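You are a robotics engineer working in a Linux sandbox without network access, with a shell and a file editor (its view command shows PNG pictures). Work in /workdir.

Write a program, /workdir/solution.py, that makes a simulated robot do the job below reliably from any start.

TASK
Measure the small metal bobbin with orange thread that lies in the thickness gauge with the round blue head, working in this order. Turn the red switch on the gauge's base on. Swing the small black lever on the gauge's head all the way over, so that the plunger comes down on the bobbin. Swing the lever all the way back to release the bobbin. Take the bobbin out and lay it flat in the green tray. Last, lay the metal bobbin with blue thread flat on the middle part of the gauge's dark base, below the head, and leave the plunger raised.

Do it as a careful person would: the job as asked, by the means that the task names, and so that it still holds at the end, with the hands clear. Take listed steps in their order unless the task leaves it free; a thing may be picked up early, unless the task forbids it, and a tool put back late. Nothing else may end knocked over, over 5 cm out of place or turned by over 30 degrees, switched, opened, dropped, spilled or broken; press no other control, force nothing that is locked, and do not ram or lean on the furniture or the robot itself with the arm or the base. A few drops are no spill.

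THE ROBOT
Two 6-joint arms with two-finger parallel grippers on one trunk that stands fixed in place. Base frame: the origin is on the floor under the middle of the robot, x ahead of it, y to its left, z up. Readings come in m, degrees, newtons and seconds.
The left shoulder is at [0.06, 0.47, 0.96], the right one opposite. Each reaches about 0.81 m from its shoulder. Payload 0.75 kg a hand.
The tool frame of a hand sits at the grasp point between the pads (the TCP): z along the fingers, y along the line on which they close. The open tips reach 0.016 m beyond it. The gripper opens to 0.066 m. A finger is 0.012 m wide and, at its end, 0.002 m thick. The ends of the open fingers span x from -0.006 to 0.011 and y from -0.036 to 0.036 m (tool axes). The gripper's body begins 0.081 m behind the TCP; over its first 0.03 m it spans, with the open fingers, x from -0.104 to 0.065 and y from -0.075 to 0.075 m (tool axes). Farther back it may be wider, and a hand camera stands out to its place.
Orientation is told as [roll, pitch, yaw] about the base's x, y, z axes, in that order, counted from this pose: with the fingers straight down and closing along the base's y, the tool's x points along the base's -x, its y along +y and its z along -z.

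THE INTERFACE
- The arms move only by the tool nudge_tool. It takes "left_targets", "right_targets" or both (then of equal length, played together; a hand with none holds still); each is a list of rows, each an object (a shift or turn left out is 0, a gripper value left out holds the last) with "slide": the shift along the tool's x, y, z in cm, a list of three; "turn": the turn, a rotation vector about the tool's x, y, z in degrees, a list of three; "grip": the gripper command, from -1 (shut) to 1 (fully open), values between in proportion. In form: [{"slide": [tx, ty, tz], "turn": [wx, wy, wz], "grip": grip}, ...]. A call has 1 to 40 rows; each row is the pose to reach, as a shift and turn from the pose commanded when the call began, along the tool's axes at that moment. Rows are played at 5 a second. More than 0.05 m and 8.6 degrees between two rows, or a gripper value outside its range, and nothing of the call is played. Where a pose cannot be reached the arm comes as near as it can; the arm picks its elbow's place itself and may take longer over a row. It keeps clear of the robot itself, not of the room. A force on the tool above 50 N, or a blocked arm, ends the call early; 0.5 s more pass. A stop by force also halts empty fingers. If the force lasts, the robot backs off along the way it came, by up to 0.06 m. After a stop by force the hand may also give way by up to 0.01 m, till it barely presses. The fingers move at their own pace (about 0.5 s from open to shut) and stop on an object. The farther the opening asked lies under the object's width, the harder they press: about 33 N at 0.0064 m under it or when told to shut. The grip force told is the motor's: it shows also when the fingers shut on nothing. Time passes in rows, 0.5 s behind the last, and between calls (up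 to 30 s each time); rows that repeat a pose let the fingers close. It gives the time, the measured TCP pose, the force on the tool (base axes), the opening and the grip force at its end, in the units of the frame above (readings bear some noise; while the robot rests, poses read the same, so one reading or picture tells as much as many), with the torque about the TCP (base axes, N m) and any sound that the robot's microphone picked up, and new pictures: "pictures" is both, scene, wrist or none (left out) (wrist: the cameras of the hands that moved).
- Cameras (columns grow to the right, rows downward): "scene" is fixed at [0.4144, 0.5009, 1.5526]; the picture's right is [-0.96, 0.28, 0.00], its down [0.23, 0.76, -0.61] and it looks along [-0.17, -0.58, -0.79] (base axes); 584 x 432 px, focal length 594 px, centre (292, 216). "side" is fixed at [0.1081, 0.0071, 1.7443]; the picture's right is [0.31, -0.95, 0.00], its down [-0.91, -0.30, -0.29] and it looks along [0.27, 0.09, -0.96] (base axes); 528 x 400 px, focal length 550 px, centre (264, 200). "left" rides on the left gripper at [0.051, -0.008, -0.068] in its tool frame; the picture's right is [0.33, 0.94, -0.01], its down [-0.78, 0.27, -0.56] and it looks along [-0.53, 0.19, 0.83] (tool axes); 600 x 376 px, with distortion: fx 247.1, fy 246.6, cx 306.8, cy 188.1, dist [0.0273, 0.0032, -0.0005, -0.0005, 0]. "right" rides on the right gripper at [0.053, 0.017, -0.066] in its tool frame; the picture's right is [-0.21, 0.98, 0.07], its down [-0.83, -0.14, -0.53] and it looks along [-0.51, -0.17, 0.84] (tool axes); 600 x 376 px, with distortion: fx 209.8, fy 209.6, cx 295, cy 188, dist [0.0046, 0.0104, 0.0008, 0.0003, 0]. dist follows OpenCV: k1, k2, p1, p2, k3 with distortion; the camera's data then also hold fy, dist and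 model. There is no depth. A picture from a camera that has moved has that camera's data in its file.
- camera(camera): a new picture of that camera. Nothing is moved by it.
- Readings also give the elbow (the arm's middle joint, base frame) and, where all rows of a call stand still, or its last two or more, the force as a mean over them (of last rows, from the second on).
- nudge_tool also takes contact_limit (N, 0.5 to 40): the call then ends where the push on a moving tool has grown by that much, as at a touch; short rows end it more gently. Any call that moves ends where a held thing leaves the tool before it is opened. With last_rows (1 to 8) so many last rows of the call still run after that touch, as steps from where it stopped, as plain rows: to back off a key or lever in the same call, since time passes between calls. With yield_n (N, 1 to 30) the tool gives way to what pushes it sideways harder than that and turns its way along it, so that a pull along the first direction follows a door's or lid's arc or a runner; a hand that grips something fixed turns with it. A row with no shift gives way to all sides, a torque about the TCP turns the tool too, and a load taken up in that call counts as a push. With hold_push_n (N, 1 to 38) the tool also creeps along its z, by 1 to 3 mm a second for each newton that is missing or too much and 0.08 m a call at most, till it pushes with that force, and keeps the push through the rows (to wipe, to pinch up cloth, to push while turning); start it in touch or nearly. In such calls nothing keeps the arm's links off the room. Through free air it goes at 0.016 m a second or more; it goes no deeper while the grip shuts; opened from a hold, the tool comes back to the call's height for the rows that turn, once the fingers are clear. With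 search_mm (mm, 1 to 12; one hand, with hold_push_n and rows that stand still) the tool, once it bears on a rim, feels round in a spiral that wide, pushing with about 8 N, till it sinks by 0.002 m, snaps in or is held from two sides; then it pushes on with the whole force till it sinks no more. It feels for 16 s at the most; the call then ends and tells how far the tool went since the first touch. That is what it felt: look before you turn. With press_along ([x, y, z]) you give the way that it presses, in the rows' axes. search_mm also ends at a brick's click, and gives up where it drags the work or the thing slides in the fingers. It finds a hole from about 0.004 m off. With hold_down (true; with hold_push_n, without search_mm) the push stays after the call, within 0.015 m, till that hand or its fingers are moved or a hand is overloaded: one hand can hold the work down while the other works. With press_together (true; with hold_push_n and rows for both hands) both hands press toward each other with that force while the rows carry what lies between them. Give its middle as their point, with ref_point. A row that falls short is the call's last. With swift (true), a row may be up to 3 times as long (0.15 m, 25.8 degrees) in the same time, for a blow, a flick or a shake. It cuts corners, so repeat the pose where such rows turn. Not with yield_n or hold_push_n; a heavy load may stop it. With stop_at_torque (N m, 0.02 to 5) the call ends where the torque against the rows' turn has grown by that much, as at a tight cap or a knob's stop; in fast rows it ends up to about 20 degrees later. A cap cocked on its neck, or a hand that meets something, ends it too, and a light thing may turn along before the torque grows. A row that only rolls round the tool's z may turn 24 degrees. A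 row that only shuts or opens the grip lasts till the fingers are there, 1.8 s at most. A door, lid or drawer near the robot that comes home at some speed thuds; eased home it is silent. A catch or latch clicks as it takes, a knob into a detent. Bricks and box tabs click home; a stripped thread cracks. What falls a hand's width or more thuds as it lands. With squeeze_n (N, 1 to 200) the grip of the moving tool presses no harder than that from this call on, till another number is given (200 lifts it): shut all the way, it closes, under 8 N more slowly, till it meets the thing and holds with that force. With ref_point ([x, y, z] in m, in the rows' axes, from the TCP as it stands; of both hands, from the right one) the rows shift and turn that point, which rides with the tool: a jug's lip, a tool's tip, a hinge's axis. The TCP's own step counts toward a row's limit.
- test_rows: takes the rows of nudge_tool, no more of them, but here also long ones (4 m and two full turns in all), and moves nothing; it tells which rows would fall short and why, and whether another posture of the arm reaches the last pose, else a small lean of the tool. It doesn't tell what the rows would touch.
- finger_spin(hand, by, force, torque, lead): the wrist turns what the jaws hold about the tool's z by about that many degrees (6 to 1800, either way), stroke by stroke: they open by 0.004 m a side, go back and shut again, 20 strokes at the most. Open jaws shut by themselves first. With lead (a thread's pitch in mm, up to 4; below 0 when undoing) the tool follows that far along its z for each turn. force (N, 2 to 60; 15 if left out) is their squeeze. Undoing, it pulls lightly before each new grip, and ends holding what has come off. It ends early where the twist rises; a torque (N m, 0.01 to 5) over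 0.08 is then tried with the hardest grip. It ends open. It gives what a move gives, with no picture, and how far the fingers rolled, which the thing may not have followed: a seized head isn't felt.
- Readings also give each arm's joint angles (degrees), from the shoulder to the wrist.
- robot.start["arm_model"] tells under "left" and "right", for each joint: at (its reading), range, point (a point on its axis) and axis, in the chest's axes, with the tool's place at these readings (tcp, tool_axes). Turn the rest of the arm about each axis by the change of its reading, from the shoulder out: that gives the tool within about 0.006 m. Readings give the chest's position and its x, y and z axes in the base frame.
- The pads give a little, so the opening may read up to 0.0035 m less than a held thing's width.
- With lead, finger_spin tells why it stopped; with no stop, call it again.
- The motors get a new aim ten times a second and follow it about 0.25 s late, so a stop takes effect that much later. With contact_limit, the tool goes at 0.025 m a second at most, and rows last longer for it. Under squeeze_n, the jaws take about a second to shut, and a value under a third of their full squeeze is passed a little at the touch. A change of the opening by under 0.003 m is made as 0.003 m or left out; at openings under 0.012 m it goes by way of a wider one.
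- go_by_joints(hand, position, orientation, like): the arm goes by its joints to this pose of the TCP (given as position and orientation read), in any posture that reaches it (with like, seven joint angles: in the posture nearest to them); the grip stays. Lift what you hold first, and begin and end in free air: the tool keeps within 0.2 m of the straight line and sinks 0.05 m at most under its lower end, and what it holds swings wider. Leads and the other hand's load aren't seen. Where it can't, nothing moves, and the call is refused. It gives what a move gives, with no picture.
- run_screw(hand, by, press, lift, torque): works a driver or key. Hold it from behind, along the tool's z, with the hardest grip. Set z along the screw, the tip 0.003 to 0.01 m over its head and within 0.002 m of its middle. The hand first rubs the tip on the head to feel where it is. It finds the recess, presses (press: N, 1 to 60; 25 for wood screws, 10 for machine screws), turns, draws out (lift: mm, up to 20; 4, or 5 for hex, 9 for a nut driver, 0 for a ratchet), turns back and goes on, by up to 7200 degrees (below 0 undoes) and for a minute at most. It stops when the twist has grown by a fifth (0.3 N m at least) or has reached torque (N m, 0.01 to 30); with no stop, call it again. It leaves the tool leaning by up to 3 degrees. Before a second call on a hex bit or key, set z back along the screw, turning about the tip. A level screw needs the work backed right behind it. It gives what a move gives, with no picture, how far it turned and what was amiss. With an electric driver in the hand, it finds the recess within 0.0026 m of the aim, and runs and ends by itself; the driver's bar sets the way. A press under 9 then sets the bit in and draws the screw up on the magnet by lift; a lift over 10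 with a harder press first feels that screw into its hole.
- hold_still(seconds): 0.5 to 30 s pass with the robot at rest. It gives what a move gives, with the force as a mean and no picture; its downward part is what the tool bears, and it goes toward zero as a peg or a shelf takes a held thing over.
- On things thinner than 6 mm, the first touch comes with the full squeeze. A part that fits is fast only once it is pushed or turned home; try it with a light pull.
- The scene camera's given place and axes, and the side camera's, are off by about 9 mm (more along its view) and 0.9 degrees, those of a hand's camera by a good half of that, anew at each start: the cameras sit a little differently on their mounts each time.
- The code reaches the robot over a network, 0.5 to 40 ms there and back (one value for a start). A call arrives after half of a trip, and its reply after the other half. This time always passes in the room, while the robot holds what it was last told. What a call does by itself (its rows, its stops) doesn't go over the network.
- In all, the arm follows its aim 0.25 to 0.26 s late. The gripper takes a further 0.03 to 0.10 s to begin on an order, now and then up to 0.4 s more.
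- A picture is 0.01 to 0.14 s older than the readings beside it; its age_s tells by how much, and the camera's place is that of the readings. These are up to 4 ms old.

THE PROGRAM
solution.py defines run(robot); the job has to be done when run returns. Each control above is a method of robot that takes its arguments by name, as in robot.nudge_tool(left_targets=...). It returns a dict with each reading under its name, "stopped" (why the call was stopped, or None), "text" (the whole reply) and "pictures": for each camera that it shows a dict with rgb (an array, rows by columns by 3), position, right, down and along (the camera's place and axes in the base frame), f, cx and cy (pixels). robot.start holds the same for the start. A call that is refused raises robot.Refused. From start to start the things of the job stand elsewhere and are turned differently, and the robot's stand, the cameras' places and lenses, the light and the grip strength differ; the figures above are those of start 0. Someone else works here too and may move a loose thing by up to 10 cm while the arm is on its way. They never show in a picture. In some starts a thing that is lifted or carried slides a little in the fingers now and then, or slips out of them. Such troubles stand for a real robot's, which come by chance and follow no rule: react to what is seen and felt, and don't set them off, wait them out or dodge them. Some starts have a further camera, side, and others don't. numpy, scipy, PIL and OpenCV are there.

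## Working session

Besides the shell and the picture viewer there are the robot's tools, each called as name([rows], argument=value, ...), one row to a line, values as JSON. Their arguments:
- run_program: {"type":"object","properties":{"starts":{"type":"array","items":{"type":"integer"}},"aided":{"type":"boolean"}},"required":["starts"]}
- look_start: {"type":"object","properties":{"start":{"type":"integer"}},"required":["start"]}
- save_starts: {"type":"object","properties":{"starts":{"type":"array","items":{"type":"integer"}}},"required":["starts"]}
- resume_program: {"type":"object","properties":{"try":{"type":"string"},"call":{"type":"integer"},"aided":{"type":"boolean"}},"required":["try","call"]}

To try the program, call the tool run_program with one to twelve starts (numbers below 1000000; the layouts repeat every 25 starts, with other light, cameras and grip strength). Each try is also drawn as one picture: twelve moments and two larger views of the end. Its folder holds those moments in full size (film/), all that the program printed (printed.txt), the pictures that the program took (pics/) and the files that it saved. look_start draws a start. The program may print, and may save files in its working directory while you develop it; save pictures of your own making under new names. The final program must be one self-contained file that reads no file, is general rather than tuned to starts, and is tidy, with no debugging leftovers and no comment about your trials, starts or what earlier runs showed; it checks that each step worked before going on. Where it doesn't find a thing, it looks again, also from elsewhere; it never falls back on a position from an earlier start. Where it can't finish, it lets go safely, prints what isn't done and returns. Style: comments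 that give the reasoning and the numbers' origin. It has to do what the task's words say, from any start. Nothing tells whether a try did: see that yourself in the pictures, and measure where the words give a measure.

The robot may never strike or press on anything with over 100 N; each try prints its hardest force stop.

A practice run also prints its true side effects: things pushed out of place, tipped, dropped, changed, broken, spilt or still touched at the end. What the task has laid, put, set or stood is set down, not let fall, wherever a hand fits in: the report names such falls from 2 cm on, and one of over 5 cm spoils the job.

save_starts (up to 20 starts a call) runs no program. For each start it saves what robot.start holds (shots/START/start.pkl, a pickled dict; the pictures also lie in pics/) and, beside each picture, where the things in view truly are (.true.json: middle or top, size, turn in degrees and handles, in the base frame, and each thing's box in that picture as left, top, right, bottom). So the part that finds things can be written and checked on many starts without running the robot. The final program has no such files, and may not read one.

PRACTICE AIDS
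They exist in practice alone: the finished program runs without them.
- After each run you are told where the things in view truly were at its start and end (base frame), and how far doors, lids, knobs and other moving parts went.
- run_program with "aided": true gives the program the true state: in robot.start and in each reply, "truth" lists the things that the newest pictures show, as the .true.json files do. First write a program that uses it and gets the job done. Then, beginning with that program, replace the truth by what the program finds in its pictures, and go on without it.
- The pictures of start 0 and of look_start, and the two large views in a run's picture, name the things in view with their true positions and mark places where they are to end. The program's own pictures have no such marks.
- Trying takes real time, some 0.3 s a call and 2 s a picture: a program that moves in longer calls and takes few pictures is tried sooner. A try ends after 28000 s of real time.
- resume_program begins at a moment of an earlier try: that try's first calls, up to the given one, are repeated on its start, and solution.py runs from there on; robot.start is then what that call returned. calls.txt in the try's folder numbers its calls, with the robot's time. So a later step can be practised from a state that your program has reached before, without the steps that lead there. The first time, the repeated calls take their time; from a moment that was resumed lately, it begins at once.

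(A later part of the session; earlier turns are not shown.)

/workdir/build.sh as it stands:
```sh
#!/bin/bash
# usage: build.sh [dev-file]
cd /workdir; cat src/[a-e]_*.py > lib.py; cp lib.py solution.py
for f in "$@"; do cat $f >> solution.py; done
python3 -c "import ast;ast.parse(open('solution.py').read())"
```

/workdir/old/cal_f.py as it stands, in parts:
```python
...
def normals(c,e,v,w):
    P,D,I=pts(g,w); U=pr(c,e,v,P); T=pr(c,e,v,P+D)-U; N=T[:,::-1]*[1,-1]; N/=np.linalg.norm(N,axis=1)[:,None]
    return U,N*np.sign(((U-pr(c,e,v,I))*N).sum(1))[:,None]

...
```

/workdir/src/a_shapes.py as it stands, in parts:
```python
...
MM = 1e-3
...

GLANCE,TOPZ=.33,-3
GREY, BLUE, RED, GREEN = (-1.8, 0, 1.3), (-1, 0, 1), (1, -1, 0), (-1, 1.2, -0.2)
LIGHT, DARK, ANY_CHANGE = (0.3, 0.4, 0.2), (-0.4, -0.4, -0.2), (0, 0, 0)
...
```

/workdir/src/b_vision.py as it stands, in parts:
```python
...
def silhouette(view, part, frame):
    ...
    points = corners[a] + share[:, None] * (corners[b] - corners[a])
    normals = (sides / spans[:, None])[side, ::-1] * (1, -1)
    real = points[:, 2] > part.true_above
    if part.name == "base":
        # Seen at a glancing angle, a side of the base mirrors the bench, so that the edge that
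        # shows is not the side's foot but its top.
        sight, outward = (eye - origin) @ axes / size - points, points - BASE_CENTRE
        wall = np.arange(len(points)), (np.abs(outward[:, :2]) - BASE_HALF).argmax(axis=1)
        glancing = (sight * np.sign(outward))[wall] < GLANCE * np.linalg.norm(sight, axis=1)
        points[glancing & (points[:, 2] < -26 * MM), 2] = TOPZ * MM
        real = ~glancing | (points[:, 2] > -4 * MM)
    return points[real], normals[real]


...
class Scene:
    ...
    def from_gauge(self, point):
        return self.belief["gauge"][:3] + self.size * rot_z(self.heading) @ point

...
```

```bash
cd /workdir && cat src/d_plan.py
```

```text
# ------------------------------------------------------------------------ ways to do the steps

Pose = namedtuple("Pose", "place axes opening")

# One way for a hand to do a step. poses() works out its poses from the belief as it then is,
# touches names the parts that the fingers may touch, and drawback is how much less it is liked.
Way = namedtuple("Way", "poses touches drawback")

# A held bobbin: its name, its middle from the fingertips in the tool's axes, and how the hand
# was tilted and rolled when the bobbin lay flat.
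Hold = namedtuple("Hold", "name offset tilt roll")

# A way chosen for an arm, with the joints at its first pose.
Plan = namedtuple("Plan", "merit arm way joints")

CAMERA_UP, CAMERA_DOWN = np.pi, 0.0
FORK_GAP, FORK_DEPTH = 20 * MM, 14 * MM


def degrees(first, last, step):
    return np.arange(first, last + 1, step) * DEG


def ahead(axes):
    """The level direction in which a hand with level jaws points."""
    return axes[:, 2] * (1, 1, 0) / length(axes[:2, 2])


def tilt_and_roll(axes):
    return np.arccos(-axes[2, 2]), CAMERA_UP if axes[2, 0] > 0 else CAMERA_DOWN


def lead_in(pose):
    """Two stops on the way to a pose, to look from; wide open fingers hide less."""
    return [Pose(pose.place - back * pose.axes[:, 2], pose.axes, opening)
            for back, opening in ((80 * MM, FULL_OPENING), (32 * MM, 52 * MM))] + [pose]


def viewing_ways(scene, target, distance, tilts):
    """The target shows in the clear half of the hand camera's picture, beyond the fingertips."""
    def poses(heading, tilt):
        axes = attitude(scene.heading + heading, tilt)
        return [Pose(target - distance * (axes[:, 2] - 0.22 * axes[:, 0]), axes, FULL_OPENING)]

    return [Way(partial(poses, heading, tilt), (), 0.5 * heading ** 2)
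            for heading in degrees(-75, 75, 15) for tilt in tilts]


def switch_ways(scene):
    """Pinch the blade and swing the hand round the switch's axis, at most a little past ON.

    The gauge's head leaves no room straight above, hence the tilt, and so the arm may need
    several strokes. The blade is stubby: pinched askew it still follows the fingers, unless they
    are turned just short of square to it, where the squeeze would turn it back.
    """
    def poses(first, sweep, tilt, roll):
        turn = [Pose(scene.from_gauge(SWITCH_PIVOT + rot_z(angle) @ (4.5 * MM, 0, 15 * MM)),
                     attitude(scene.heading + angle, tilt, roll), 28 * MM)
                for angle in np.linspace(first, first - sweep, int(sweep / (15 * DEG)) + 2)]
        return lead_in(turn[0]) + turn[1:] + lead_in(turn[-1])[1:2]

    now = scene.belief["switch"][0]
    needed = now - SWITCH_ON + 8 * DEG
    return [Way(partial(poses, now - skew + about, sweep, tilt, roll), ("blade", "collar"),
                1.5 * (needed - sweep) + 0.6 * (sweep < needed) + 0.2 * skew
                + (tilt - 45 * DEG) ** 2 + 0.4 * (roll == CAMERA_DOWN))
            for skew in degrees(0, 120, 15) for about in (0, np.pi)
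            for sweep in [needed, *np.arange(20 * DEG, needed - 10 * DEG, 15 * DEG)]
            for tilt in degrees(36, 60, 8) for roll in (CAMERA_UP, CAMERA_DOWN)]


def fork_pose(scene, angle, following, aside, roll, press=0):
    """The parted fingers round the lever's end when it stands at this angle.

    The hand follows the lever's swing by that share, and points `aside` from the lever's plane.
    With `press` of 1 or -1, the lower or upper fingertip just touches the lever.
    """
    middle = (LEVER_OVER + LEVER_BACK) / 2
    slant = (following - 1) * (angle - middle)
    play = (FORK_GAP * np.cos(slant) - FORK_DEPTH * abs(np.sin(slant)) * np.cos(aside)
            - scene.size * LEVER_THICKNESS) / 2
    facing = rot_z(scene.heading)
    axes = facing @ rot_y(angle + slant) @ attitude(aside, np.pi / 2, roll)
    held = (FORK_DEPTH / 2 - scene.size * LEVER_LENGTH, 0, press * play)
    place = scene.from_gauge(LEVER_PIVOT) + facing @ rot_y(angle) @ held
    return Pose(place + FORK_DEPTH / 2 * axes[:, 2], axes, FORK_GAP)


def lever_ways(scene):
    """Take the lever loosely in a fork, which cannot drag the gauge sideways as a pinch could.

    poses(angle, press) gives a single pose of the swing.
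    """
    def poses(following, aside, roll, angle=None, press=0):
        fork = partial(fork_pose, scene, following=following, aside=aside, roll=roll, press=press)
        if angle is not None:
            return fork(angle)
        swing = [fork(angle) for angle in np.linspace(LEVER_OVER, LEVER_BACK, 6)]
        return (lead_in(fork(scene.belief["lever"][0])) + swing[::-1] + swing[1:]
                + lead_in(swing[-1])[1:2])

    return [Way(partial(poses, following, aside, roll), ("lever",),
                0.8 * (1 - following) ** 2 + aside ** 2 + 0.3 * (roll < 0))
            for following in (0.2, 0.45, 0.7) for aside in degrees(-45, 45, 15)
            for roll in (-np.pi / 2, np.pi / 2)]


def lane(scene, pose):
    """From a pose with the bobbin resting, out to a height that just clears the tray's rim.

    On the gauge it first has to come out level from under the plunger.
    """
    on_gauge = scene.support(pose.place)[0] == "base"
    stops = ((0, 0), (0, 4), (28, 6), (65, 28)) if on_gauge else ((0, 0), (0, 4), (3, 25), (8, 56))
    return [pose._replace(place=pose.place + (up * UP - back * ahead(pose.axes)) * MM)
            for back, up in stops]


def picking_ways(scene, name, liked_tilt, roll):
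    """Take the bobbin by its rims, with the fingers' lowest corner just off what it lies on."""
    def poses(heading, tilt):
        axes = attitude(scene.heading + heading, tilt, roll)
        radius, middle = scene.size * BOBBIN_RADIUS, scene.frame(name)[0]
        place = middle + 6 * MM * np.sin(tilt) * ahead(axes)
        place[2] = scene.height(scene.rests_at[name]) + TIP_HALF_WIDTH * np.sin(tilt) + 1.5 * MM
        # Near the plunger its shoe must stay between the fingers, so they close toward it.
        to_plunger = scene.frame("gauge")[0] - middle
        shift, spare = 0.0, 9 * MM
        if length(to_plunger) < 20 * MM:
            shift = to_plunger @ axes[:, 1]
            shift, spare = shift - np.clip(shift, -2 * MM, 2 * MM), 4.5 * MM
        low, high = min(-spare, shift - 2 * MM), max(spare, shift + 2 * MM)
        parted = Pose(place + (low + high) / 2 * axes[:, 1], axes, 2 * radius + high - low)
        return lead_in(parted) + lane(scene, Pose(place + shift * axes[:, 1], axes, 2 * radius))

    touches = name, scene.support(scene.frame(name)[0])[0]
    return [Way(partial(poses, heading, tilt), touches,
                0.2 * heading ** 2 + 1.5 * abs(tilt - liked_tilt) + 0.8 * (roll == CAMERA_DOWN))
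            for heading in degrees(-130, 130, 10) for tilt in degrees(16, 60, 4)
            if abs(tilt - liked_tilt) < 30 * DEG]


def laying_ways(scene, hold, thing, spots):
    """Set the held bobbin down at one of the spots: (x, y, drawback) in a thing's frame."""
    def poses(x, y, heading, tilt):
        origin, frame, size = scene.frame(thing)
        middle = origin + size * frame @ (x, y, 0)
        floor = scene.height(scene.support(middle)[1])
        # Held at another tilt than it was taken with, it lands on one rim and then tips flat.
        middle[2] = floor + size * (BOBBIN_HEIGHT + BOBBIN_RADIUS * abs(tilt - hold.tilt)) / 2
        axes = attitude(scene.heading + heading, tilt, hold.roll)
        place = middle - axes @ hold.offset
        place[2] = max(place[2], floor + TIP_HALF_WIDTH * np.sin(tilt) + MM)
        down = Pose(place, axes, 2 * size * BOBBIN_RADIUS)
        return lane(scene, down)[::-1] + lead_in(down._replace(opening=down.opening + 9 * MM))[::-1]

    origin, frame, size = scene.frame(thing)
    return [Way(partial(poses, x, y, heading, hold.tilt + change),
                (hold.name, scene.support(origin + size * frame @ (x, y, 0))[0]),
                drawback + 0.1 * heading ** 2 + 4 * change ** 2)
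            for x, y, drawback in spots for heading in degrees(-120, 120, 15)
            for change in degrees(-32, 32, 4) if 22 * DEG < hold.tilt + change < 62 * DEG]


# ------------------------------------------------------------------------------------ planning

class Planner:
    """Room to move for one arm, among the things as they are believed to stand just now."""

    def __init__(self, scene, arm, hold=None):
        self.scene, self.arm, self.hold = scene, arm, hold
        standing = scene.located - ({hold.name} if hold else set())
        self.solids = Solids(scene.placed_parts(standing)
                             + [(part, scene.frame("gauge")) for part in BENCH]
                             + [(part, (np.zeros(3), np.eye(3), 1.0)) for part in ROBOT])
        offset, turn = arm.camera_mount()
        self.body = np.vstack([HAND_SKIN, offset + CAMERA_SKIN @ turn.T])
        self.load = np.zeros((0, 3))
        if hold:
            flat = attitude(0, hold.tilt, hold.roll)
            self.load = hold.offset + scene.size * scene.parts[hold.name][0].points @ flat

    def room(self, joints, opening, touches=()):
        """The least distance to anything: from the fingers, and from the rest of the arm."""
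        place, axes = self.arm.true_pose(joints)
        fingers = np.vstack([finger_skin(round(opening, 3)), self.load])
        wrist = place - (self.arm.hand + TIP[2]) * axes[:, 2]
        forearm = np.linspace(wrist, self.arm.elbow(joints), 8)
        distances = self.solids.distances(
            np.vstack([place + np.vstack([fingers, self.body]) @ axes.T, forearm]))
        distances[:, -len(forearm):] -= 45 * MM  # half the forearm's thickness
        watched = ~np.isin(self.solids.names, touches)
        return distances[watched, :len(fingers)].min(), distances[:, len(fingers):].min()

    def best(self, ways, least=5 * MM, jitter=0.0):
        """The plan with the most room and leeway, or None.

        `least` is the room that the hand's body must have; `jitter` varies the choice.
        """
        arm, reachable = self.arm, []
        for way in ways:
            poses = way.poses()
            for wrist_side in (1, -1):
                path = arm.joints_along(poses, wrist_side)
                if path is not None:
                    merit = (min(min(map(arm.leeway, path)) / (12 * DEG), 1)
                             + min(np.abs(path[:, 4]).min() / (30 * DEG), 1)
                             - 0.04 * np.abs(path[0] - arm.joints).sum() * (4 if self.hold else 1)
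                             - way.drawback + jitter * self.scene.random.standard_normal())
                    reachable.append((merit, way, poses, path))
        best = None
        for merit, way, poses, path in sorted(reachable, key=lambda option: -option[0]):
            if best and best.merit > merit + 2:
                break
            fingers, body = 5 * MM, least + 12 * MM  # more room than this earns nothing more
            for i in np.argsort([pose.place[2] for pose in poses]):
                fingers, body = np.minimum((fingers, body),
                                           self.room(path[i], poses[i].opening, way.touches))
                total = merit + fingers / (5 * MM) + (body - least) / (12 * MM)
                if fingers < MM or body < least or (best and total < best.merit):
                    break
            else:
                best = Plan(total, arm, way, path[0])
        return best

    def route(self, goal, margin):
        """Corners of a free path to these joints: straight, or the least of many random detours."""
        arm, random = self.arm, self.scene.random
        ends = [(end, min(self.room(end, arm.opening))) for end in (arm.joints, goal)]

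        def along(corners, step):
            stops = [arm.joints] + corners
            return np.vstack([np.linspace(a, b, int(length((b - a) * REACH) / step) + 2)[1:]
                              for a, b in zip(stops, corners)])

        def free(joints):
            # An end may lie closer to things than the margin; the room must grow away from it.
            needed = [room - 3 * MM + 0.2 * length((joints - end) * REACH) for end, room in ends]
            return min(self.room(joints, arm.opening)) > min(margin, *needed)

        def cost(corners):
            total = np.linalg.norm(np.diff([arm.joints] + corners, axis=0) * REACH, axis=1).sum()
            if self.hold:  # a bobbin is carried low, and over the bench
                tips = [arm.true_pose(joints)[0] for joints in along(corners, 0.07)]
                x, _, z = self.scene.within("gauge", np.array(tips)).T
                total += 5 * z.max() + 5 * max(0, STRIP_FRONT + 0.08 - x.min())
            return total

        detours = [[goal]]
        for extent in np.geomspace(0.005, 0.25, 250):
            aside = extent * random.standard_normal(6) / REACH * (1, 1, 1, 0.5, 0.5, 0.3)
            for shares in (random.uniform(0, 1, 1), random.uniform((0, 0.6), (0.4, 1))):
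                corners = arm.joints + np.outer(shares, goal - arm.joints) + aside
                if min(map(arm.leeway, corners)) > 2 * DEG:
                    detours.append([*corners, goal])
        for corners in sorted(detours, key=cost):
            if all(map(free, random.permutation(along(corners, margin / 2)))):
                return corners
        raise Setback(f"the {arm.name} arm finds no free path")
```

```bash
cd /workdir && cat src/e_job.py; cat dev.py
```

```text
# ------------------------------------------------------------------------------------- the job

# Places to lay a bobbin: x, y in the thing's frame, and how much less the place is liked.
TRAY_SPOTS = [(x * MM, y * MM, (x / 70) ** 2 + (y / 100) ** 2)
              for x in (-36, 0, 36) for y in (-66, -33, 0, 33, 66)]
ANVIL_SPOTS = [(-2 * MM, 1 * MM, 0.0), (-12 * MM, 0.0, 0.8)]

BOBBIN_SQUEEZE, SWITCH_SQUEEZE = 15, 20  # N: firm, yet the switch slips before it is forced
ATTEMPTS = 6


class Job:
    def __init__(self, robot):
        self.robot = robot
        self.scene = Scene()
        self.arms = [Arm(robot, name, self.scene.belief) for name in ("left", "right")]
        self.fixed_cameras = [name for name in ("scene", "side") if name in robot.start["pictures"]]
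        for name in self.fixed_cameras:  # 9 mm and 0.9 degrees off, says the data sheet
            self.scene.belief.reset(f"{name} camera", 0, [6 * MM, 6 * MM, 10 * MM] + [0.6 * DEG] * 3)
        self.aligned = set()  # the arms whose cameras have seen the gauge
        self.arm = None  # the arm at work; the other one is parked
        self.hold = None
        self.way_out = []  # poses that take the hand back into free air
        self.setbacks = 0

    # Looking

    def fixed_views(self):
        return [View(self.scene.belief, name, self.robot.camera(camera=name)["pictures"][name])
                for name in self.fixed_cameras]

    def survey(self, views):
        """Find the gauge and the tray, or find them anew where they are not as believed."""
        scene = self.scene
        for thing, find in (("gauge", scene.find_gauge), ("tray", scene.find_tray)):
            if thing not in scene.located or not scene.confirm(views, thing):
                find(views)
            if "gauge" not in scene.located:
                raise Setback("the gauge is not in sight")

    def look(self):
        """A hand-camera picture, used to place hand, gauge and tray against one another."""
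        scene, view = self.scene, self.arm.picture()
        if self.arm.opening > 45 * MM:
            scene.fit(view, "fingers")
        for thing, find in (("gauge", scene.find_gauge), ("tray", scene.find_tray)):
            if thing not in scene.located:
                find([view])
            elif scene.confirm([view], thing) or (scene.in_plain_view(view, thing) and find([view])):
                view.seen.add(thing)
        return view

    def look_at_gauge(self):
        view = self.look()
        if "gauge" not in view.seen:
            raise Setback("the hand camera does not find the gauge")
        return view

    def look_over(self, arm, target, distance, tilts):
        """Bring a hand's camera to a distance from a place, with ample room round the hand."""
        ways = viewing_ways(self.scene, target, distance, tilts)
        self.travel(self.choose(ways, [arm], least=self.margin(arm)))

    def align(self, arm):
        """Two looks at the gauge from different distances tell its size and the arm's errors."""
        for distance, tilts in ((0.2, degrees(60, 80, 10)), (0.13, degrees(45, 75, 10))):
            self.look_over(arm, self.scene.from_gauge((0, 0, 55 * MM)), distance, tilts)
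            self.look_at_gauge()
            self.aligned.add(arm)

    def spot_bobbin(self, name):
        """Find a bobbin: with the hand camera, the fixed cameras, and then along the bench."""
        scene = self.scene
        on_gauge = scene.frame("gauge")[0]
        last = scene.frame(name)[0] if name in scene.rests_at else on_gauge
        if self.arm in self.aligned and scene.find_bobbin(name, self.look(), last, 0.3):
            return
        for arm in self.arms:
            self.park(arm)
        views = self.fixed_views()
        self.survey(views)
        places = scene.bobbin_spots(name, views, on_gauge, 0.45)[:3]
        places += [scene.from_gauge((-0.04, y, BENCH_LEVEL)) for y in (0, 0.15, -0.15, 0.3, -0.3)]
        for place in places:
            ways = viewing_ways(scene, place, 0.13, degrees(45, 75, 10))
            if self.plan(ways, self.arms):
                self.begin(lambda: self.choose(ways, self.arms))
                if scene.find_bobbin(name, self.look(), place, 0.2):
                    return
        raise Setback(f"the {name} bobbin is not to be seen lying flat")

    # Choosing and travelling

    def margin(self, arm):
        """Room to keep in free moves: until it has seen the gauge, a hand may be 3 cm off."""
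        return 20 * MM if arm in self.aligned else 45 * MM

    def plan(self, ways, arms, hold=None, least=5 * MM):
        """The best plan, or None. Changing arms takes time; after a setback, try other ways."""
        plans = [Planner(self.scene, arm, hold).best(ways, least, 0.1 * self.setbacks)
                 for arm in arms]
        plans = [plan._replace(merit=plan.merit + 0.4 * (plan.arm is self.arm))
                 for plan in plans if plan]
        return max(plans, key=lambda plan: plan.merit, default=None)

    def choose(self, ways, arms, least=5 * MM):
        plan = self.plan(ways, arms, self.hold, least)
        if plan is None:
            raise Setback("no arm has reach and room for it")
        return plan

    def park(self, arm):
        goal = PARKED.copy()
        if np.abs(arm.joints - goal)[:3].max() > 8 * DEG:
            if arm in self.aligned:  # spare the wrist its turning back and forth
                goal[3:] = arm.joints[3:]
            arm.swing(Planner(self.scene, arm).route(goal, self.margin(arm)))

    def travel(self, plan):
        for arm in self.arms:
            if arm is not plan.arm:
                self.park(arm)
        self.arm = plan.arm
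        if not self.hold and self.arm.opening < FULL_OPENING - 3 * MM:
            self.arm.grip(FULL_OPENING)
        planner = Planner(self.scene, self.arm, self.hold)
        self.arm.swing(planner.route(plan.joints, 12 * MM if self.hold else self.margin(self.arm)))

    def begin(self, choose):
        """Go to the first pose of the chosen plan. A new arm is aligned first; then choose anew."""
        plan = choose()
        while plan.arm not in self.aligned:
            self.align(plan.arm)
            plan = choose()
        self.travel(plan)
        return plan.way

    def recheck(self, way, planned):
        """The way's poses after a look, if they are still about the planned ones and free."""
        poses = way.poses()
        if (length(poses[0].place - planned[0].place) > 25 * MM
                or not Planner(self.scene, self.arm, self.hold).best([way], least=2 * MM)):
            raise Setback("things do not stand where the move was planned for")
        return poses

    def close_in(self, way, look):
        """From the far stop to the working pose, correcting by a look from each stop."""
        planned = way.poses()
        look()
        poses = self.recheck(way, planned)
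        self.way_out = poses[:1]
        self.arm.follow(poses[1], opening=poses[1].opening)
        look()
        poses = self.recheck(way, poses)
        self.arm.follow(poses[1], opening=poses[2].opening)
        self.way_out = poses[1::-1]
        self.arm.approach(poses[2])
        return poses

    def back_out(self):
        poses, self.way_out = self.way_out, []
        if poses:
            self.arm.follow(*poses)

    # The steps

    def find_things(self):
        if self.setbacks:
            for arm in self.arms:
                arm.fold_up()
            views = self.fixed_views()
        else:
            views = [View(self.scene.belief, name, self.robot.start["pictures"][name])
                     for name in self.fixed_cameras]
        self.survey(views)

    def turn_switch_on(self):
        scene = self.scene
        for _ in range(7):
            way = self.begin(lambda: self.choose(switch_ways(scene), self.arms))
            poses = self.close_in(way, self.look_at_gauge)
            self.arm.grip(0, SWITCH_SQUEEZE)
            try:
                self.arm.push(*poses[3:-1])
            finally:
                self.arm.grip(poses[2].opening)
                self.way_out = lead_in(Pose(*self.arm.pose(), None))[1::-1]
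                scene.nudged("gauge")
            self.back_out()
            self.arm.grip(FULL_OPENING)
            angle = scene.read_switch(self.look_at_gauge())
            if angle is None:
                self.look_over(self.arm, scene.frame("switch")[0], 0.09, degrees(35, 55, 10))
                angle = scene.read_switch(self.look_at_gauge())
            if angle is not None and angle < SWITCH_ON + 5 * DEG:
                return
        raise Setback("the switch does not come to ON")

    def swing_lever(self, way, goal):
        """Swing the forked lever to one of its ends, pressing on by 2 mm until it is seen there."""
        scene = self.scene
        sign = 1 if goal == LEVER_BACK else -1
        angles = np.linspace(scene.belief["lever"][0], goal, 8)
        for extra in degrees(2, 20, 3):
            self.arm.push(*[way.poses(angle, sign) for angle in (*angles, goal + sign * extra)])
            scene.nudged("gauge")
            angle, angles = scene.read_lever(self.look()), []
            if angle is not None and sign * (goal - angle) < 2.5 * DEG:
                return
        raise Setback("the lever does not come to its end")

    def measure(self):
        scene = self.scene
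        way = self.begin(lambda: self.choose(lever_ways(scene), self.arms))
        self.close_in(way, lambda: scene.read_lever(self.look_at_gauge()))
        try:
            self.swing_lever(way, LEVER_OVER)
            self.arm.note(self.robot.hold_still(seconds=2))  # time for the reading to settle
            self.swing_lever(way, LEVER_BACK)
            self.arm.follow(way.poses(LEVER_BACK))
        finally:
            self.way_out = lead_in(Pose(*self.arm.pose(), None))[1::-1]
        self.back_out()
        self.arm.grip(FULL_OPENING)
        angle = scene.read_lever(self.look_at_gauge())
        if angle is None or angle < LEVER_BACK - 4 * DEG:
            raise Setback("the lever is not seen to stay back")

    def pick_plan(self, name, thing, spots):
        """The best way to take a bobbin so that the same hand can lay it on one of the spots."""
        plans = []
        for arm, roll in itertools.product(self.arms, (CAMERA_UP, CAMERA_DOWN)):
            tilt = 48 * DEG
            hold = Hold(name, attitude(0, tilt, roll).T @ (-4.5 * MM, 0, 0), tilt, roll)
            laying = self.plan(laying_ways(self.scene, hold, thing, spots), [arm], hold, 7 * MM)
            if laying:
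                tilt, _ = tilt_and_roll(laying.way.poses()[0].axes)
                picking = self.plan(picking_ways(self.scene, name, tilt, roll), [arm])
                if picking:
                    plans.append(picking._replace(merit=picking.merit + laying.merit / 2))
        return max(plans, key=lambda plan: plan.merit, default=None)

    def pick_up(self, name, thing, spots):
        scene = self.scene

        def choose():
            any_way = [way for roll in (CAMERA_UP, CAMERA_DOWN)
                       for way in picking_ways(scene, name, 40 * DEG, roll)]
            return self.pick_plan(name, thing, spots) or self.choose(any_way, self.arms)

        def look():
            view, place = self.look(), scene.frame(name)[0]
            if not any(scene.find_bobbin(name, view, place, radius) for radius in (0.02, 0.15)):
                scene.located.discard(name)
                raise Setback(f"the {name} bobbin is gone from its place")

        poses = self.close_in(self.begin(choose), look)
        arm, width = self.arm, poses[3].opening
        arm.push(poses[3], opening=width + 2 * MM)
        arm.grip(0, BOBBIN_SQUEEZE)
        if not width - 5 * MM < arm.opening < width + 3 * MM:  # the pads give by up to 3.5 mm
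            arm.grip(width + 9 * MM)
            raise Setback(f"the fingers missed the {name} bobbin")
        place, axes = arm.pose()
        offset = axes.T @ (scene.frame(name)[0] - place) * (1, 0, 1)  # the jaws centre it
        self.hold = Hold(name, offset, *tilt_and_roll(axes))
        scene.located.discard(name)
        self.way_out = poses[4:]
        self.back_out()

    def relay_plan(self, thing, spots):
        """Where the hand cannot reach the spots: a place on the bench from which a hand can."""
        scene, name = self.scene, self.hold.name
        halfway = (self.arm.pose()[0] + scene.frame(thing)[0]) / 2
        grid = [scene.from_gauge((x, y, BENCH_LEVEL))
                for x in (-0.11, -0.06, -0.01, 0.04) for y in np.arange(-0.3, 0.31, 0.05)]
        for place in sorted(grid, key=lambda place: length(place - halfway)):
            if any(scene.support(near)[0] != "bench" for near in rings(*place[:2], 0.04, place[2])):
                continue
            ways = laying_ways(scene, self.hold, "gauge", [(*scene.within("gauge", place)[:2], 0)])
            plan = self.plan(ways, [self.arm], self.hold, 10 * MM)
            scene.expect_bobbin(name, place)
            onward = plan and self.pick_plan(name, thing, spots)
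            scene.located.discard(name)
            if onward:
                return plan
        raise Setback(f"no hand can bring the {name} bobbin to the {thing}")

    def lay_down(self, thing, spots):
        scene, arm, name = self.scene, self.arm, self.hold.name
        plan = (self.plan(laying_ways(scene, self.hold, thing, spots), [arm], self.hold)
                or self.relay_plan(thing, spots))
        self.travel(plan)
        poses = plan.way.poses()
        for stop in (0, 1):
            self.look()
            poses = self.recheck(plan.way, poses)
            self.way_out = poses[stop::-1]
            arm.follow(*poses[stop:stop + 2])
        self.check_hold()
        arm.settle(poses[2], 1.5 * MM)
        arm.push(poses[3])
        self.hold = None
        scene.expect_bobbin(name, poses[3].place)
        arm.grip(poses[4].opening)
        self.way_out = poses[5:]
        self.back_out()
        arm.grip(FULL_OPENING)
        if not scene.find_bobbin(name, self.look(), poses[3].place, 0.05):
            scene.located.discard(name)
            raise Setback(f"the {name} bobbin does not lie flat where it was laid")

    def check_hold(self):
        """Notice a bobbin that has left the fingers; the search for it begins under the hand."""
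        if self.hold and self.arm.opening < 1.3 * self.scene.size * BOBBIN_RADIUS:
            name, self.hold = self.hold.name, None
            self.scene.expect_bobbin(name, self.arm.pose()[0])
            self.scene.located.discard(name)
            raise Setback(f"the {name} bobbin slipped out of the fingers")

    def move_bobbin(self, name, thing, spots):
        scene = self.scene
        for _ in range(3):
            if not self.hold:
                if name not in scene.located:
                    self.spot_bobbin(name)
                self.pick_up(name, thing, spots)
            self.lay_down(thing, spots)
            place = scene.frame(name)[0]
            if (scene.support(place)[0] == "floor" if thing == "tray"
                    else length(scene.within("gauge", place)[:2]) < 20 * MM):
                return
        raise Setback(f"the {name} bobbin does not come to lie in its place")

    def attempt(self, step):
        """Do a step, starting it over from free air after each setback."""
        for self.setbacks in range(ATTEMPTS):
            try:
                self.back_out()
                self.check_hold()
                step()
                return True
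            except (Setback, self.robot.Refused) as setback:
                print(f"Starting the step over: {setback}.")
        return False

    def run(self):
        steps = [
            ("find the gauge", self.find_things),
            ("turn the switch on", self.turn_switch_on),
            ("swing the lever over and back", self.measure),
            ("lay the orange bobbin in the tray", partial(self.move_bobbin, "orange", "tray", TRAY_SPOTS)),
            ("lay the blue bobbin on the gauge", partial(self.move_bobbin, "blue", "gauge", ANVIL_SPOTS)),
        ]
        while steps and self.attempt(steps[0][1]):
            del steps[0]
        if self.arm:
            self.attempt(lambda: self.park(self.arm))
        print("Not done: " + "; ".join(label for label, _ in steps) if steps else "Done.")


def run(robot):
    Job(robot).run()


# DEV HOOKS
import pickle as _pk, time as _time, traceback as _tb
np.set_printoptions(precision=1, suppress=True, linewidth=200)
_LOG = []
_T = {}
def _p(*a):
    with open("dev.txt", "a") as f: print(f"[{len(_LOG)}]", *a, file=f)
class _Rec:
    def __init__(s, robot): s.r = robot; s.start = robot.start; s.Refused = robot.Refused
    def __getattr__(s, name):
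        def call(**kw):
            try: rep = getattr(s.r, name)(**kw)
            except s.r.Refused as e:
                _LOG.append((name, kw, str(e))); _p("REFUSED", name, str(e)[:300]); raise
            _LOG.append((name, kw, rep))
            extra = [l for l in rep["text"].split("\n") if not l.startswith(("left_", "right_", "time_s", "chest", "left joints allow", "right joints allow")) and name != "camera"]
            if extra or rep.get("stopped"): _p("TEXT", name, rep.get("stopped"), extra)
            if rep.get("truth"): _T["now"] = rep["truth"]
            return rep
        return call
def _tr(name):
    return [t for t in _T.get("now", []) if t["name"].endswith(name)]
def _wrap(cls, name, after):
    old = getattr(cls, name)
    def new(self, *a, **k):
        out = old(self, *a, **k); after(self, out, *a, **k); return out
    setattr(cls, name, new)
def _force(a): return np.array(_LOG[-1][2].get(f"{a.name}_contact_force", 0))
_wrap(Scene, "read_switch", lambda s, o, v: _p("switch", o and round(o / DEG, 1), [45 - t["now"] for t in _tr("switch")]))
_wrap(Scene, "read_lever", lambda s, o, v: _p("lever", o and round(o / DEG, 1), [t["now"] for t in _tr("lever")], [t.get("now") for t in _tr("plunger")]))
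_wrap(Scene, "find_bobbin", lambda s, o, n, v, c, r: _p("bobbin", n, r, o and (s.within("gauge", s.frame(n)[0]) / MM, s.thread_colour(v, n))))
_wrap(Scene, "find_gauge", lambda s, o, v: _p("find_gauge", o, o and s.belief["gauge"] * (1e3, 1e3, 1e3, 1 / DEG, 100)))
_wrap(Scene, "find_tray", lambda s, o, v: _p("find_tray", o, o and s.belief["tray"] * (1e3, 1e3, 1 / DEG)))
_wrap(Arm, "follow", lambda a, o, *P, **k: _p("  follow err", (a.pose()[0] - P[-1].place) / MM, round(length(rotation_vector(a.pose()[1].T @ P[-1].axes)) / DEG, 1), "F", _force(a)))
_wrap(Arm, "swing", lambda a, o, C: _p("  swing", a.name, len(C), "err", (a.joints - C[-1]) / DEG))
_wrap(Arm, "grip", lambda a, o, w, force=200: _p("  grip", round(w / MM), round(a.opening / MM, 1), _LOG[-1][2][f"{a.name}_grasp_force"]))
_old_travel = Job.travel
def _travel(j, plan):
    _p("PLAN", plan.arm.name, plan.way.poses.func.__qualname__.split(".")[0], round(plan.merit, 1), np.array(plan.way.poses.args) / DEG, "q", (plan.joints / DEG).round())
    _old_travel(j, plan)
Job.travel = _travel
_old_look = Job.look
def _look(j):
    before = j.scene.within("gauge", j.arm.pose()[0]); v = _old_look(j); after = j.scene.within("gauge", j.arm.pose()[0])
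    _p("look", sorted(v.seen), "tip", after / MM, "corr", (after - before) / MM, "k", round(j.scene.size, 4))
    _STATES[len(_LOG)] = (j.scene.belief.save(), set(j.scene.located), dict(j.scene.rests_at), j.arm.name, j.arm.joints, j.arm.opening)
    return v
_STATES = {}
Job.look = _look
_print = print
def print(*a, **k):
    if "file" not in k: _p("PRINT", *a)
    _print(*a, **k)
def run(robot):
    try: Job(_Rec(robot)).run()
    except Exception: print(_tb.format_exc()[-900:])
    finally: _pk.dump((robot.start, _LOG, _STATES), open("log.pkl", "wb"))
```

```bash
cd /workdir && cat replay.py ov.py pv.py t_find.py t_plan.py tab.py dbg.py
```

```text
import sys,glob,pickle
from lib import *
from dbg import overlay
from mont import mont
np.set_printoptions(precision=2,suppress=True,linewidth=200)
class R: pass
def replay(run):
    """yields (index, job, view, reply) after each hand look"""
    d=glob.glob(f'runs/{run}')[0]; L=pickle.load(open(d+'/log.pkl','rb'))
    r=R(); r.start=L[0]; j=Job(r); j.find_things()
    for i,(name,kw,rep) in enumerate(L[1]):
        if rep is None or isinstance(rep,str): continue
        for a in j.arms:
            if f'{a.name}_position' in rep: a.note(rep)
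        for a in j.arms:
            if a.name in rep.get('pictures',{}):
                r.camera=lambda camera:rep; j.arm=a; j.scene.nudged('gauge')
                yield i+1,j,j.look(),rep
def stored(run,which=None):
    """views with the belief as it was in the run"""
    d=glob.glob(f'runs/{run}')[0]; L=pickle.load(open(d+'/log.pkl','rb'))
    r=R(); r.start=L[0]; j=Job(r)
    for i,(sv,loc,rests,name,q,op) in L[2].items():
        if which is not None and i not in which: continue
        j.scene.belief.restore(sv); j.scene.located=set(loc); j.scene.rests_at=dict(rests); j.arm=a=j.arms[name=='right']; a.joints=q; a.opening=op
        rep=L[1][i-1][2]
        yield i,j,HandView(a,rep['pictures'][name]),rep
from replay import *
ims=[];lab=[]
things=sys.argv[3].split(',')
for i,j,v,rep in stored(sys.argv[1],eval(sys.argv[2])):
    im,info=overlay(j.scene,v,[t for t in things if t=='fingers' or t in j.scene.belief.index],4,len(sys.argv)<=4,25,600); ims.append(im); lab.append(i); print(i,info)
mont(ims,3,'pics/m1.jpg',lab)
import sys,glob,cv2,numpy as np
from mont import mont
d=glob.glob(f'runs/{sys.argv[1]}')[0]; fs=sorted(glob.glob(d+'/pics/*.png'))
if len(sys.argv)>2: want=eval(sys.argv[2]); fs=[f for f in fs if int(f.split('/')[-1][:3]) in want]
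sc=float(sys.argv[3]) if len(sys.argv)>3 else 0.8
mont([cv2.imread(f) for f in fs],3,'pics/m1.jpg',[f.split('/')[-1][:-4] for f in fs],sc)
import sys,time,pickle
from lib import *
from tab import truth,gauge_truth
np.set_printoptions(precision=1,suppress=True,linewidth=200)
class R: pass
cams=sys.argv[1].split(',')
for s in eval(sys.argv[2]):
    r=R(); r.start=st=pickle.load(open(f'shots/{s}/start.pkl','rb')); sc=Scene(); t0=time.time()
    views=[]
    for c in cams:
        if c not in st['pictures']: continue
        sc.belief.reset(f'{c} camera',0,[6*MM,6*MM,10*MM]+[.6*DEG]*3); views.append(View(sc.belief,c,st['pictures'][c]))
    ok=sc.find_gauge(views); o,yaw,k=gauge_truth(s)
    if not ok: print(s,'FAIL'); continue
    g=sc.belief['gauge']; sv=sc.belief.save(); sh=[sc.fit(v,'gauge',2) for v in views]; t1=time.time()
    ok=sc.find_tray(views); T=truth(s)['green work tray']
    print(s,(g[:3]-o)*1000,round((g[3]-yaw)/DEG,1),round(100*(g[4]/k-1),1),[x and round(x,2) for x in sh],'tray',ok and ((sc.belief['tray'][:2]-T['top'][:2])*1000,round((sc.belief['tray'][2]/DEG-T['yaw']+90)%180-90)),ok and [round(sc.fit(v,'tray',2) or 0,2) for v in views],round(t1-t0,1),round(time.time()-t1,1))
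import sys,time,pickle
from lib import *
from tab import truth,gauge_truth
np.set_printoptions(precision=0,suppress=True,linewidth=200)
class R: pass
def setup(s):
    r=R(); r.start=pickle.load(open(f'shots/{s}/start.pkl','rb')); sc=Scene(); arms=[Arm(r,n,sc.belief) for n in ('left','right')]
    o,yaw,k=gauge_truth(s); T=truth(s); tr=T['green work tray']
    sc.belief.reset('gauge',(*o,yaw,k),[0]*5); sc.belief.reset('tray',(*tr['top'][:2],tr['yaw']*DEG),[0]*3); sc.located|={'gauge','switch','lever','tray'}
    sc.expect_bobbin('orange',sc.from_gauge((0,.008,0)))
    sc.expect_bobbin('blue',[np.array(t['centre']) for kk,t in T.items() if kk.startswith('bobbin[') and 0.04<np.linalg.norm(np.array(t['centre'])-o)<0.3][0])
    return sc,arms
def show(sc,arm,ways,hold=None,least=5*MM):
    t0=time.time(); pl=Planner(sc,arm,hold); b=pl.best(ways,least)
    if b is None: return None,f'-{time.time()-t0:.0f}s'
    m,w,q=b; P=w.poses(); path=arm.joints_along(P,np.sign(q[4])); rm=np.min([pl.room(j,p.opening,w.touches) for j,p in zip(path,P)],0)
    arm.joints=path[-1]
    return w,f"{m:.1f}{np.round(np.array(w.poses.args)/DEG).astype(int).tolist()}r{rm[0]*1000:.0f}/{rm[1]*1000:.0f}l{min(map(arm.leeway,path))/DEG:.0f}".replace(' ','')
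if __name__=='__main__':
  for s in eval(sys.argv[1]):
    sc,arms=setup(s)
    for a in arms:
        t0=time.time()
        out=['V'+show(sc,a,viewing_ways(sc,sc.from_gauge((0,0,.06)),0.17,degrees(55,75,10)),least=.04)[1][:3],'S'+show(sc,a,switch_ways(sc))[1],'L'+show(sc,a,lever_ways(sc))[1]]
        for n,thing,spots in (('orange','tray',[(x*MM,y*MM,(x/60)**2/2+(y/90)**2/2) for x in (-36,0,36) for y in (-66,-33,0,33,66)]),('blue','gauge',[(-2*MM,1*MM,0),(-13*MM,0,0.6)])):
            w,txt=show(sc,a,picking_ways(sc,n,50*DEG)); out.append(n[0].upper()+txt)
            tilt,roll=w.poses.args[1:] if w else (45*DEG,np.pi)
            if n=='blue': sc.located.discard('orange')
            out.append('>'+show(sc,a,laying_ways(sc,Hold(n,attitude(0,tilt,roll).T@(-.0045,0,0),tilt,roll),thing,spots),Hold(n,attitude(0,tilt,roll).T@(-.0045,0,0),tilt,roll))[1])
            sc.located.add('orange')
        print(s,a.name[0],*out,round(time.time()-t0),flush=True)
import json,glob,pickle,sys,os,numpy as np
def truth(s):
    T={}
    for f in sorted(glob.glob(f'shots/{s}/pics/*.true.json')):
        for t in json.load(open(f))['things']:
            k=t['name']
            if k=='bobbin':
                k+=str(t['centre'])
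            T[k]=t
    return T
if __name__=='__main__':
  np.set_printoptions(precision=3,suppress=True,linewidth=200)
  for s in sorted(int(x) for x in os.listdir('shots')):
    T=truth(s); st=pickle.load(open(f'shots/{s}/start.pkl','rb'))
    a=T.get('thickness gauge anvil'); 
    if a is None: print(s,'no anvil',list(T)); continue
    o=np.array(a['top']); 
    bs=[np.array(t['centre']) for k,t in T.items() if k.startswith('bobbin[')]
    bs=[b for b in bs if 0.03<np.linalg.norm(b-o)<0.3 and b[2]<o[2]-0.022]
    tr=T.get('green work tray')
    print(s,'side' if 'side' in st['pictures'] else '----','anv',o,a['yaw']+90,a['size'][1],'tray',tr and tr['top'][:2],'bob',*[b[:2] for b in bs],'L',np.array(st['left_position']),'R',np.array(st['right_position']),'cam',st['pictures']['scene']['position'].round(2))
def gauge_truth(s):
    T=truth(s); a=T['thickness gauge anvil']; o=np.array(a['top']); lv=T['thickness gauge lift lever']
    y=np.radians(a['yaw']+90); R=np.array([[np.cos(y),-np.sin(y),0],[np.sin(y),np.cos(y),0],[0,0,1]])
    A=[.145,.08,.09,.1806]; B=[lv['pivot'][2]-o[2],*a['size'],lv['handles'][0][2]-o[2]]
    if 'thickness gauge' in T: A+=[.12,.15,.23]; B+=T['thickness gauge']['size']
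    k=np.dot(A,B)/np.dot(A,A)
    return o-R@[0,.008*k,0],y,k
import cv2,numpy as np
def overlay(sc,view,things,scale=4,crop=True,margin=15,size=None):
    im=cv2.cvtColor(view.rgb.astype(np.uint8),cv2.COLOR_RGB2BGR)
    im=(255*(im/255.)**0.7).astype(np.uint8)
    big=cv2.resize(im,None,fx=scale,fy=scale,interpolation=cv2.INTER_CUBIC)
    allp=[];info={}
    for t in things:
        o=sc.outline(view,t)
        if o is None: continue
        miss,found=view.edges(o,2)
        hit=found&(abs(miss)<1.2)
        for p,h,f in zip(o.pixels,hit,found):
            q=((p+0.5)*scale-0.5)
            cv2.circle(big,(int(q[0]*16),int(q[1]*16)),16 if scale>1.5 else 8,(0,255,0) if h else ((0,255,255) if f else (0,0,255)),-1,cv2.LINE_AA,4)
        allp.append(o.pixels)
        for n in np.unique(o.parts): info[str(n)]=(int((o.parts==n).sum()),round(float(hit[o.parts==n].mean()),2))
    if crop and allp:
        P=np.vstack(allp); lo=np.maximum(P.min(0)-margin,0)*scale; hi=(P.max(0)+margin)*scale
        big=big[int(lo[1]):int(hi[1]),int(lo[0]):int(hi[0])]
    if size:
        f=size/max(big.shape[:2]); big=cv2.resize(big,None,fx=f,fy=f,interpolation=cv2.INTER_AREA)
    return big,info
```

```bash
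cd /workdir && python3 - <<'E'
import re
p='src/a_shapes.py'; s=open(p).read()
s=s.replace("GLANCE,TOPZ=.33,-3\n","")
open(p,'w').write(s)
p='src/b_vision.py'; s=open(p).read()
old=s[s.index("        glancing = (sight"):s.index("    return points[real], normals[real]")]
new='''        facing = (sight * np.sign(outward))[wall] / np.linalg.norm(sight, axis=1)
        points[(facing < 0.18) & (points[:, 2] < -26 * MM), 2] = -3 * MM
        real = (facing > 0.3) | (points[:, 2] > -4 * MM)
'''
s=s.replace(old,new); open(p,'w').write(s)
p='src/d_plan.py'; s=open(p).read()
s=s.replace("0.22 * axes[:, 0]","0.35 * axes[:, 0]"); open(p,'w').write(s)
p='src/e_job.py'; s=open(p).read()
s=s.replace("from_gauge((0, 0, 55 * MM))","from_gauge((0, 0, 75 * MM))"); open(p,'w').write(s)
E
./build.sh dev.py; export OMP_NUM_THREADS=1; (python3 t_find.py scene,side 'range(13)' > /tmp/a.txt &  python3 t_find.py scene,side 'range(13,25)' > /tmp/b.txt; wait); cat /tmp/a.txt /tmp/b.txt
```

```text
0 [2.1 2.1 4.7] 0.0 -0.0 [0.9, 0.9] tray (array([4.8, 1.8]), 1) [0.89, 0.29] 0.7 0.2
1 [ 3.6  1.2 -6.7] -0.1 0.3 [0.91, 0.8] tray (array([3.3, 0. ]), 0) [0.98, 0.71] 0.8 0.2
2 [4.4 9.9 3.8] 0.2 -0.1 [0.79, 0.97] tray (array([2.4, 8.9]), 0) [0.98, 0.9] 0.8 0.2
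3 [ 8.6  2.3 -2.7] 0.1 0.1 [0.98, 1.0] tray (array([ 8.7, -0.3]), 0) [0.98, 0.72] 0.6 0.2
4 [0.2 2.9 3.4] 0.4 -1.1 [0.98, 0.96] tray (array([1.2, 5.5]), 1) [0.97, 0.7] 0.9 0.2
5 [ 0.3 -2.9  5.2] -0.8 -0.3 [0.87, 0.85] tray (array([-1., -5.]), 0) [0.86, 1.0] 0.7 0.2
6 [-5.1 -9.1  4. ] -0.6 -0.1 [0.81, 1.0] tray (array([-6. , -9.1]), -1) [0.98, 0.93] 0.7 0.2
7 [-0.  -2.7  4. ] -0.3 -0.5 [0.96, 0.99] tray (array([-0.2, -4.1]), 1) [0.98, 0.48] 0.7 0.2
8 [0.8 5.2 7. ] 0.1 -1.0 [0.97, 0.97] tray (array([2.4, 6.2]), 0) [0.75, 1.0] 0.6 0.2
9 [ 7.6 -5.3 -1.7] -0.4 -0.1 [0.94, 0.97] tray (array([ 6.6, -5.8]), 0) [0.7, 1.0] 0.7 0.2
10 [ 1.9  8.9 -0.5] 1.0 -0.7 [0.91, 0.96] tray (array([3.7, 7.8]), 0) [1.0, 0.81] 0.8 0.2
11 [ 4.3  2.6 -0.8] -0.5 -0.2 [0.95, 0.99] tray (array([5.4, 2.2]), 0) [0.99, 0.93] 0.7 0.2
12 [ -2.7 -10.3  -9.1] 0.1 -0.3 [0.97, 0.88] tray (array([ -4.9, -12.2]), -1) [0.95, 1.0] 0.7 0.2
13 [ 8.9 -4.2  3.6] -0.6 0.6 [0.93, 0.73] tray (array([ 8.1, -5. ]), 1) [0.93, 0.19] 0.9 0.2
14 [-2.2  0.9  5.2] -0.4 -0.1 [0.9, 0.99] tray (array([-2.6, -1.3]), 0) [1.0, 0.95] 0.8 0.2
15 [-6.4 -3.5 -2.5] -0.7 -0.4 [0.75, 0.91] tray (array([-6.9, -3.8]), 0) [1.0, 0.82] 0.7 0.2
16 [ 9.  -0.2 -4.5] 0.2 -0.6 [0.9, 0.92] tray (array([10.5,  0.4]), 0) [1.0, 0.99] 0.7 0.2
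17 [ 6.9  2.  -0.9] -0.0 0.5 [0.95, 0.97] tray (array([ 6.1, -0.2]), 0) [0.85, 1.0] 0.7 0.2
18 [ 2.1 -0.9  2.4] -0.3 -0.4 [0.99, 0.88] tray (array([ 2.8, -0.4]), -1) [0.94, 0.97] 0.8 0.2
19 [ 0.1 -2.4  6.1] 0.3 -0.7 [0.94, 0.88] tray False False 0.8 0.1
20 [ 8.8 -0.1 -1. ] -0.2 0.5 [0.88, 1.0] tray (array([ 7.8, -3.6]), 0) [0.97, 0.96] 0.7 0.2
21 [  5.1 -11.3  -1.9] -0.2 -0.2 [0.93, 0.98] tray (array([  3.9, -13.6]), 0) [0.96, 0.87] 0.8 0.2
22 [ 1.7 -9.9  0. ] -0.9 -0.1 [0.98, 0.95] tray (array([ -0.9, -13. ]), 1) [0.96, 1.0] 0.7 0.2
23 [ 2.2 -0.3 -3.9] -0.6 0.8 [0.83, 1.0] tray (array([ 0.8, -3.1]), 0) [0.63, 0.53] 0.8 0.2
24 [-5.8 -9.2 -1.6] -0.7 0.3 [0.98, 0.79] tray (array([ -6. , -10.4]), 1) [0.74, 0.95] 0.8 0.2
```

run_program(starts=[5], aided=true)

```text
start 5: the program ran to its end; ended at 499 s after 189 calls; force stops 0; side effects: none; picture: runs/007_start5/film.png
truly, at the start (base frame, m): thickness gauge power switch middle [0.393, -0.049, 0.876], turned to 0.0 degrees (shut 0.0, open 90.0); thickness gauge lift lever middle [0.407, 0.041, 1.033], turned to 70.0 degrees (shut 0.0, open 70.0); bobbin middle [0.416, 0.003, 0.869], turned -176.0 degrees; green work tray top [0.442, -0.207, 0.837], turned -14.0 degrees; bobbin middle [0.299, 0.076, 0.837], turned 107.0 degrees; thickness gauge anvil top [0.416, 0.003, 0.864], turned -86.0 degrees; thread cone middle [0.589, 0.638, 0.901], turned -179.0 degrees; work tray middle [0.442, -0.207, 0.854], turned -14.0 degrees; bobbin middle [0.6, 0.481, 0.842], turned 115.0 degrees; bobbin middle [0.597, 0.523, 0.842], turned 84.0 degrees; bobbin middle [0.603, 0.439, 0.842], turned -121.0 degrees; bobbin tray middle [0.6, 0.481, 0.842], turned -84.0 degrees; snap stud middle [0.589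, 0.336, 0.843], turned -176.0 degrees
truly, at the end (base frame, m): thickness gauge power switch middle [0.425, -0.036, 0.876], turned to 90.0 degrees (shut 0.0, open 90.0); thickness gauge lift lever middle [0.469, 0.044, 1.033], turned to 69.2 degrees (shut 0.0, open 70.0); bobbin middle [0.435, -0.238, 0.842], turned 163.0 degrees; green work tray top [0.442, -0.207, 0.837], turned -14.0 degrees; bobbin middle [0.462, -0.002, 0.869], turned 97.0 degrees; thickness gauge anvil top [0.465, 0.005, 0.864], turned -106.0 degrees
truly, parts that move: thickness gauge power switch turns from 0 (shut) to 90 (open) degrees: 0 at the start, 0 to 90 on the way, 90 at the end; thickness gauge lift lever turns from 0 (shut) to 70 (open) degrees: 70 at the start, 0.6 to 70 on the way, 69.2 at the end; thickness gauge plunger slides from 0 (shut) to 22 (open) mm: 20.8 at the start, 9 to 20.8 on the way, 20.4 at the end; multimeter range dial turns from 0 (shut) to 120 (open) degrees: 0 at the start, 0 to 0 on the way, 0 at the end; snap press ram slides from 0 (shut) to 32 (open) mm: -0 at the start, -0 to -0 on the way, -0 at the end
Starting the step over: the lever is not seen to stay back.
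Starting the step over: the right arm cannot follow the line.
Starting the step over: the right arm cannot follow the line.
Starting the step over: things do not stand where the move was planned for.
Starting the step over: things do not stand where the move was planned for.
Done.
```

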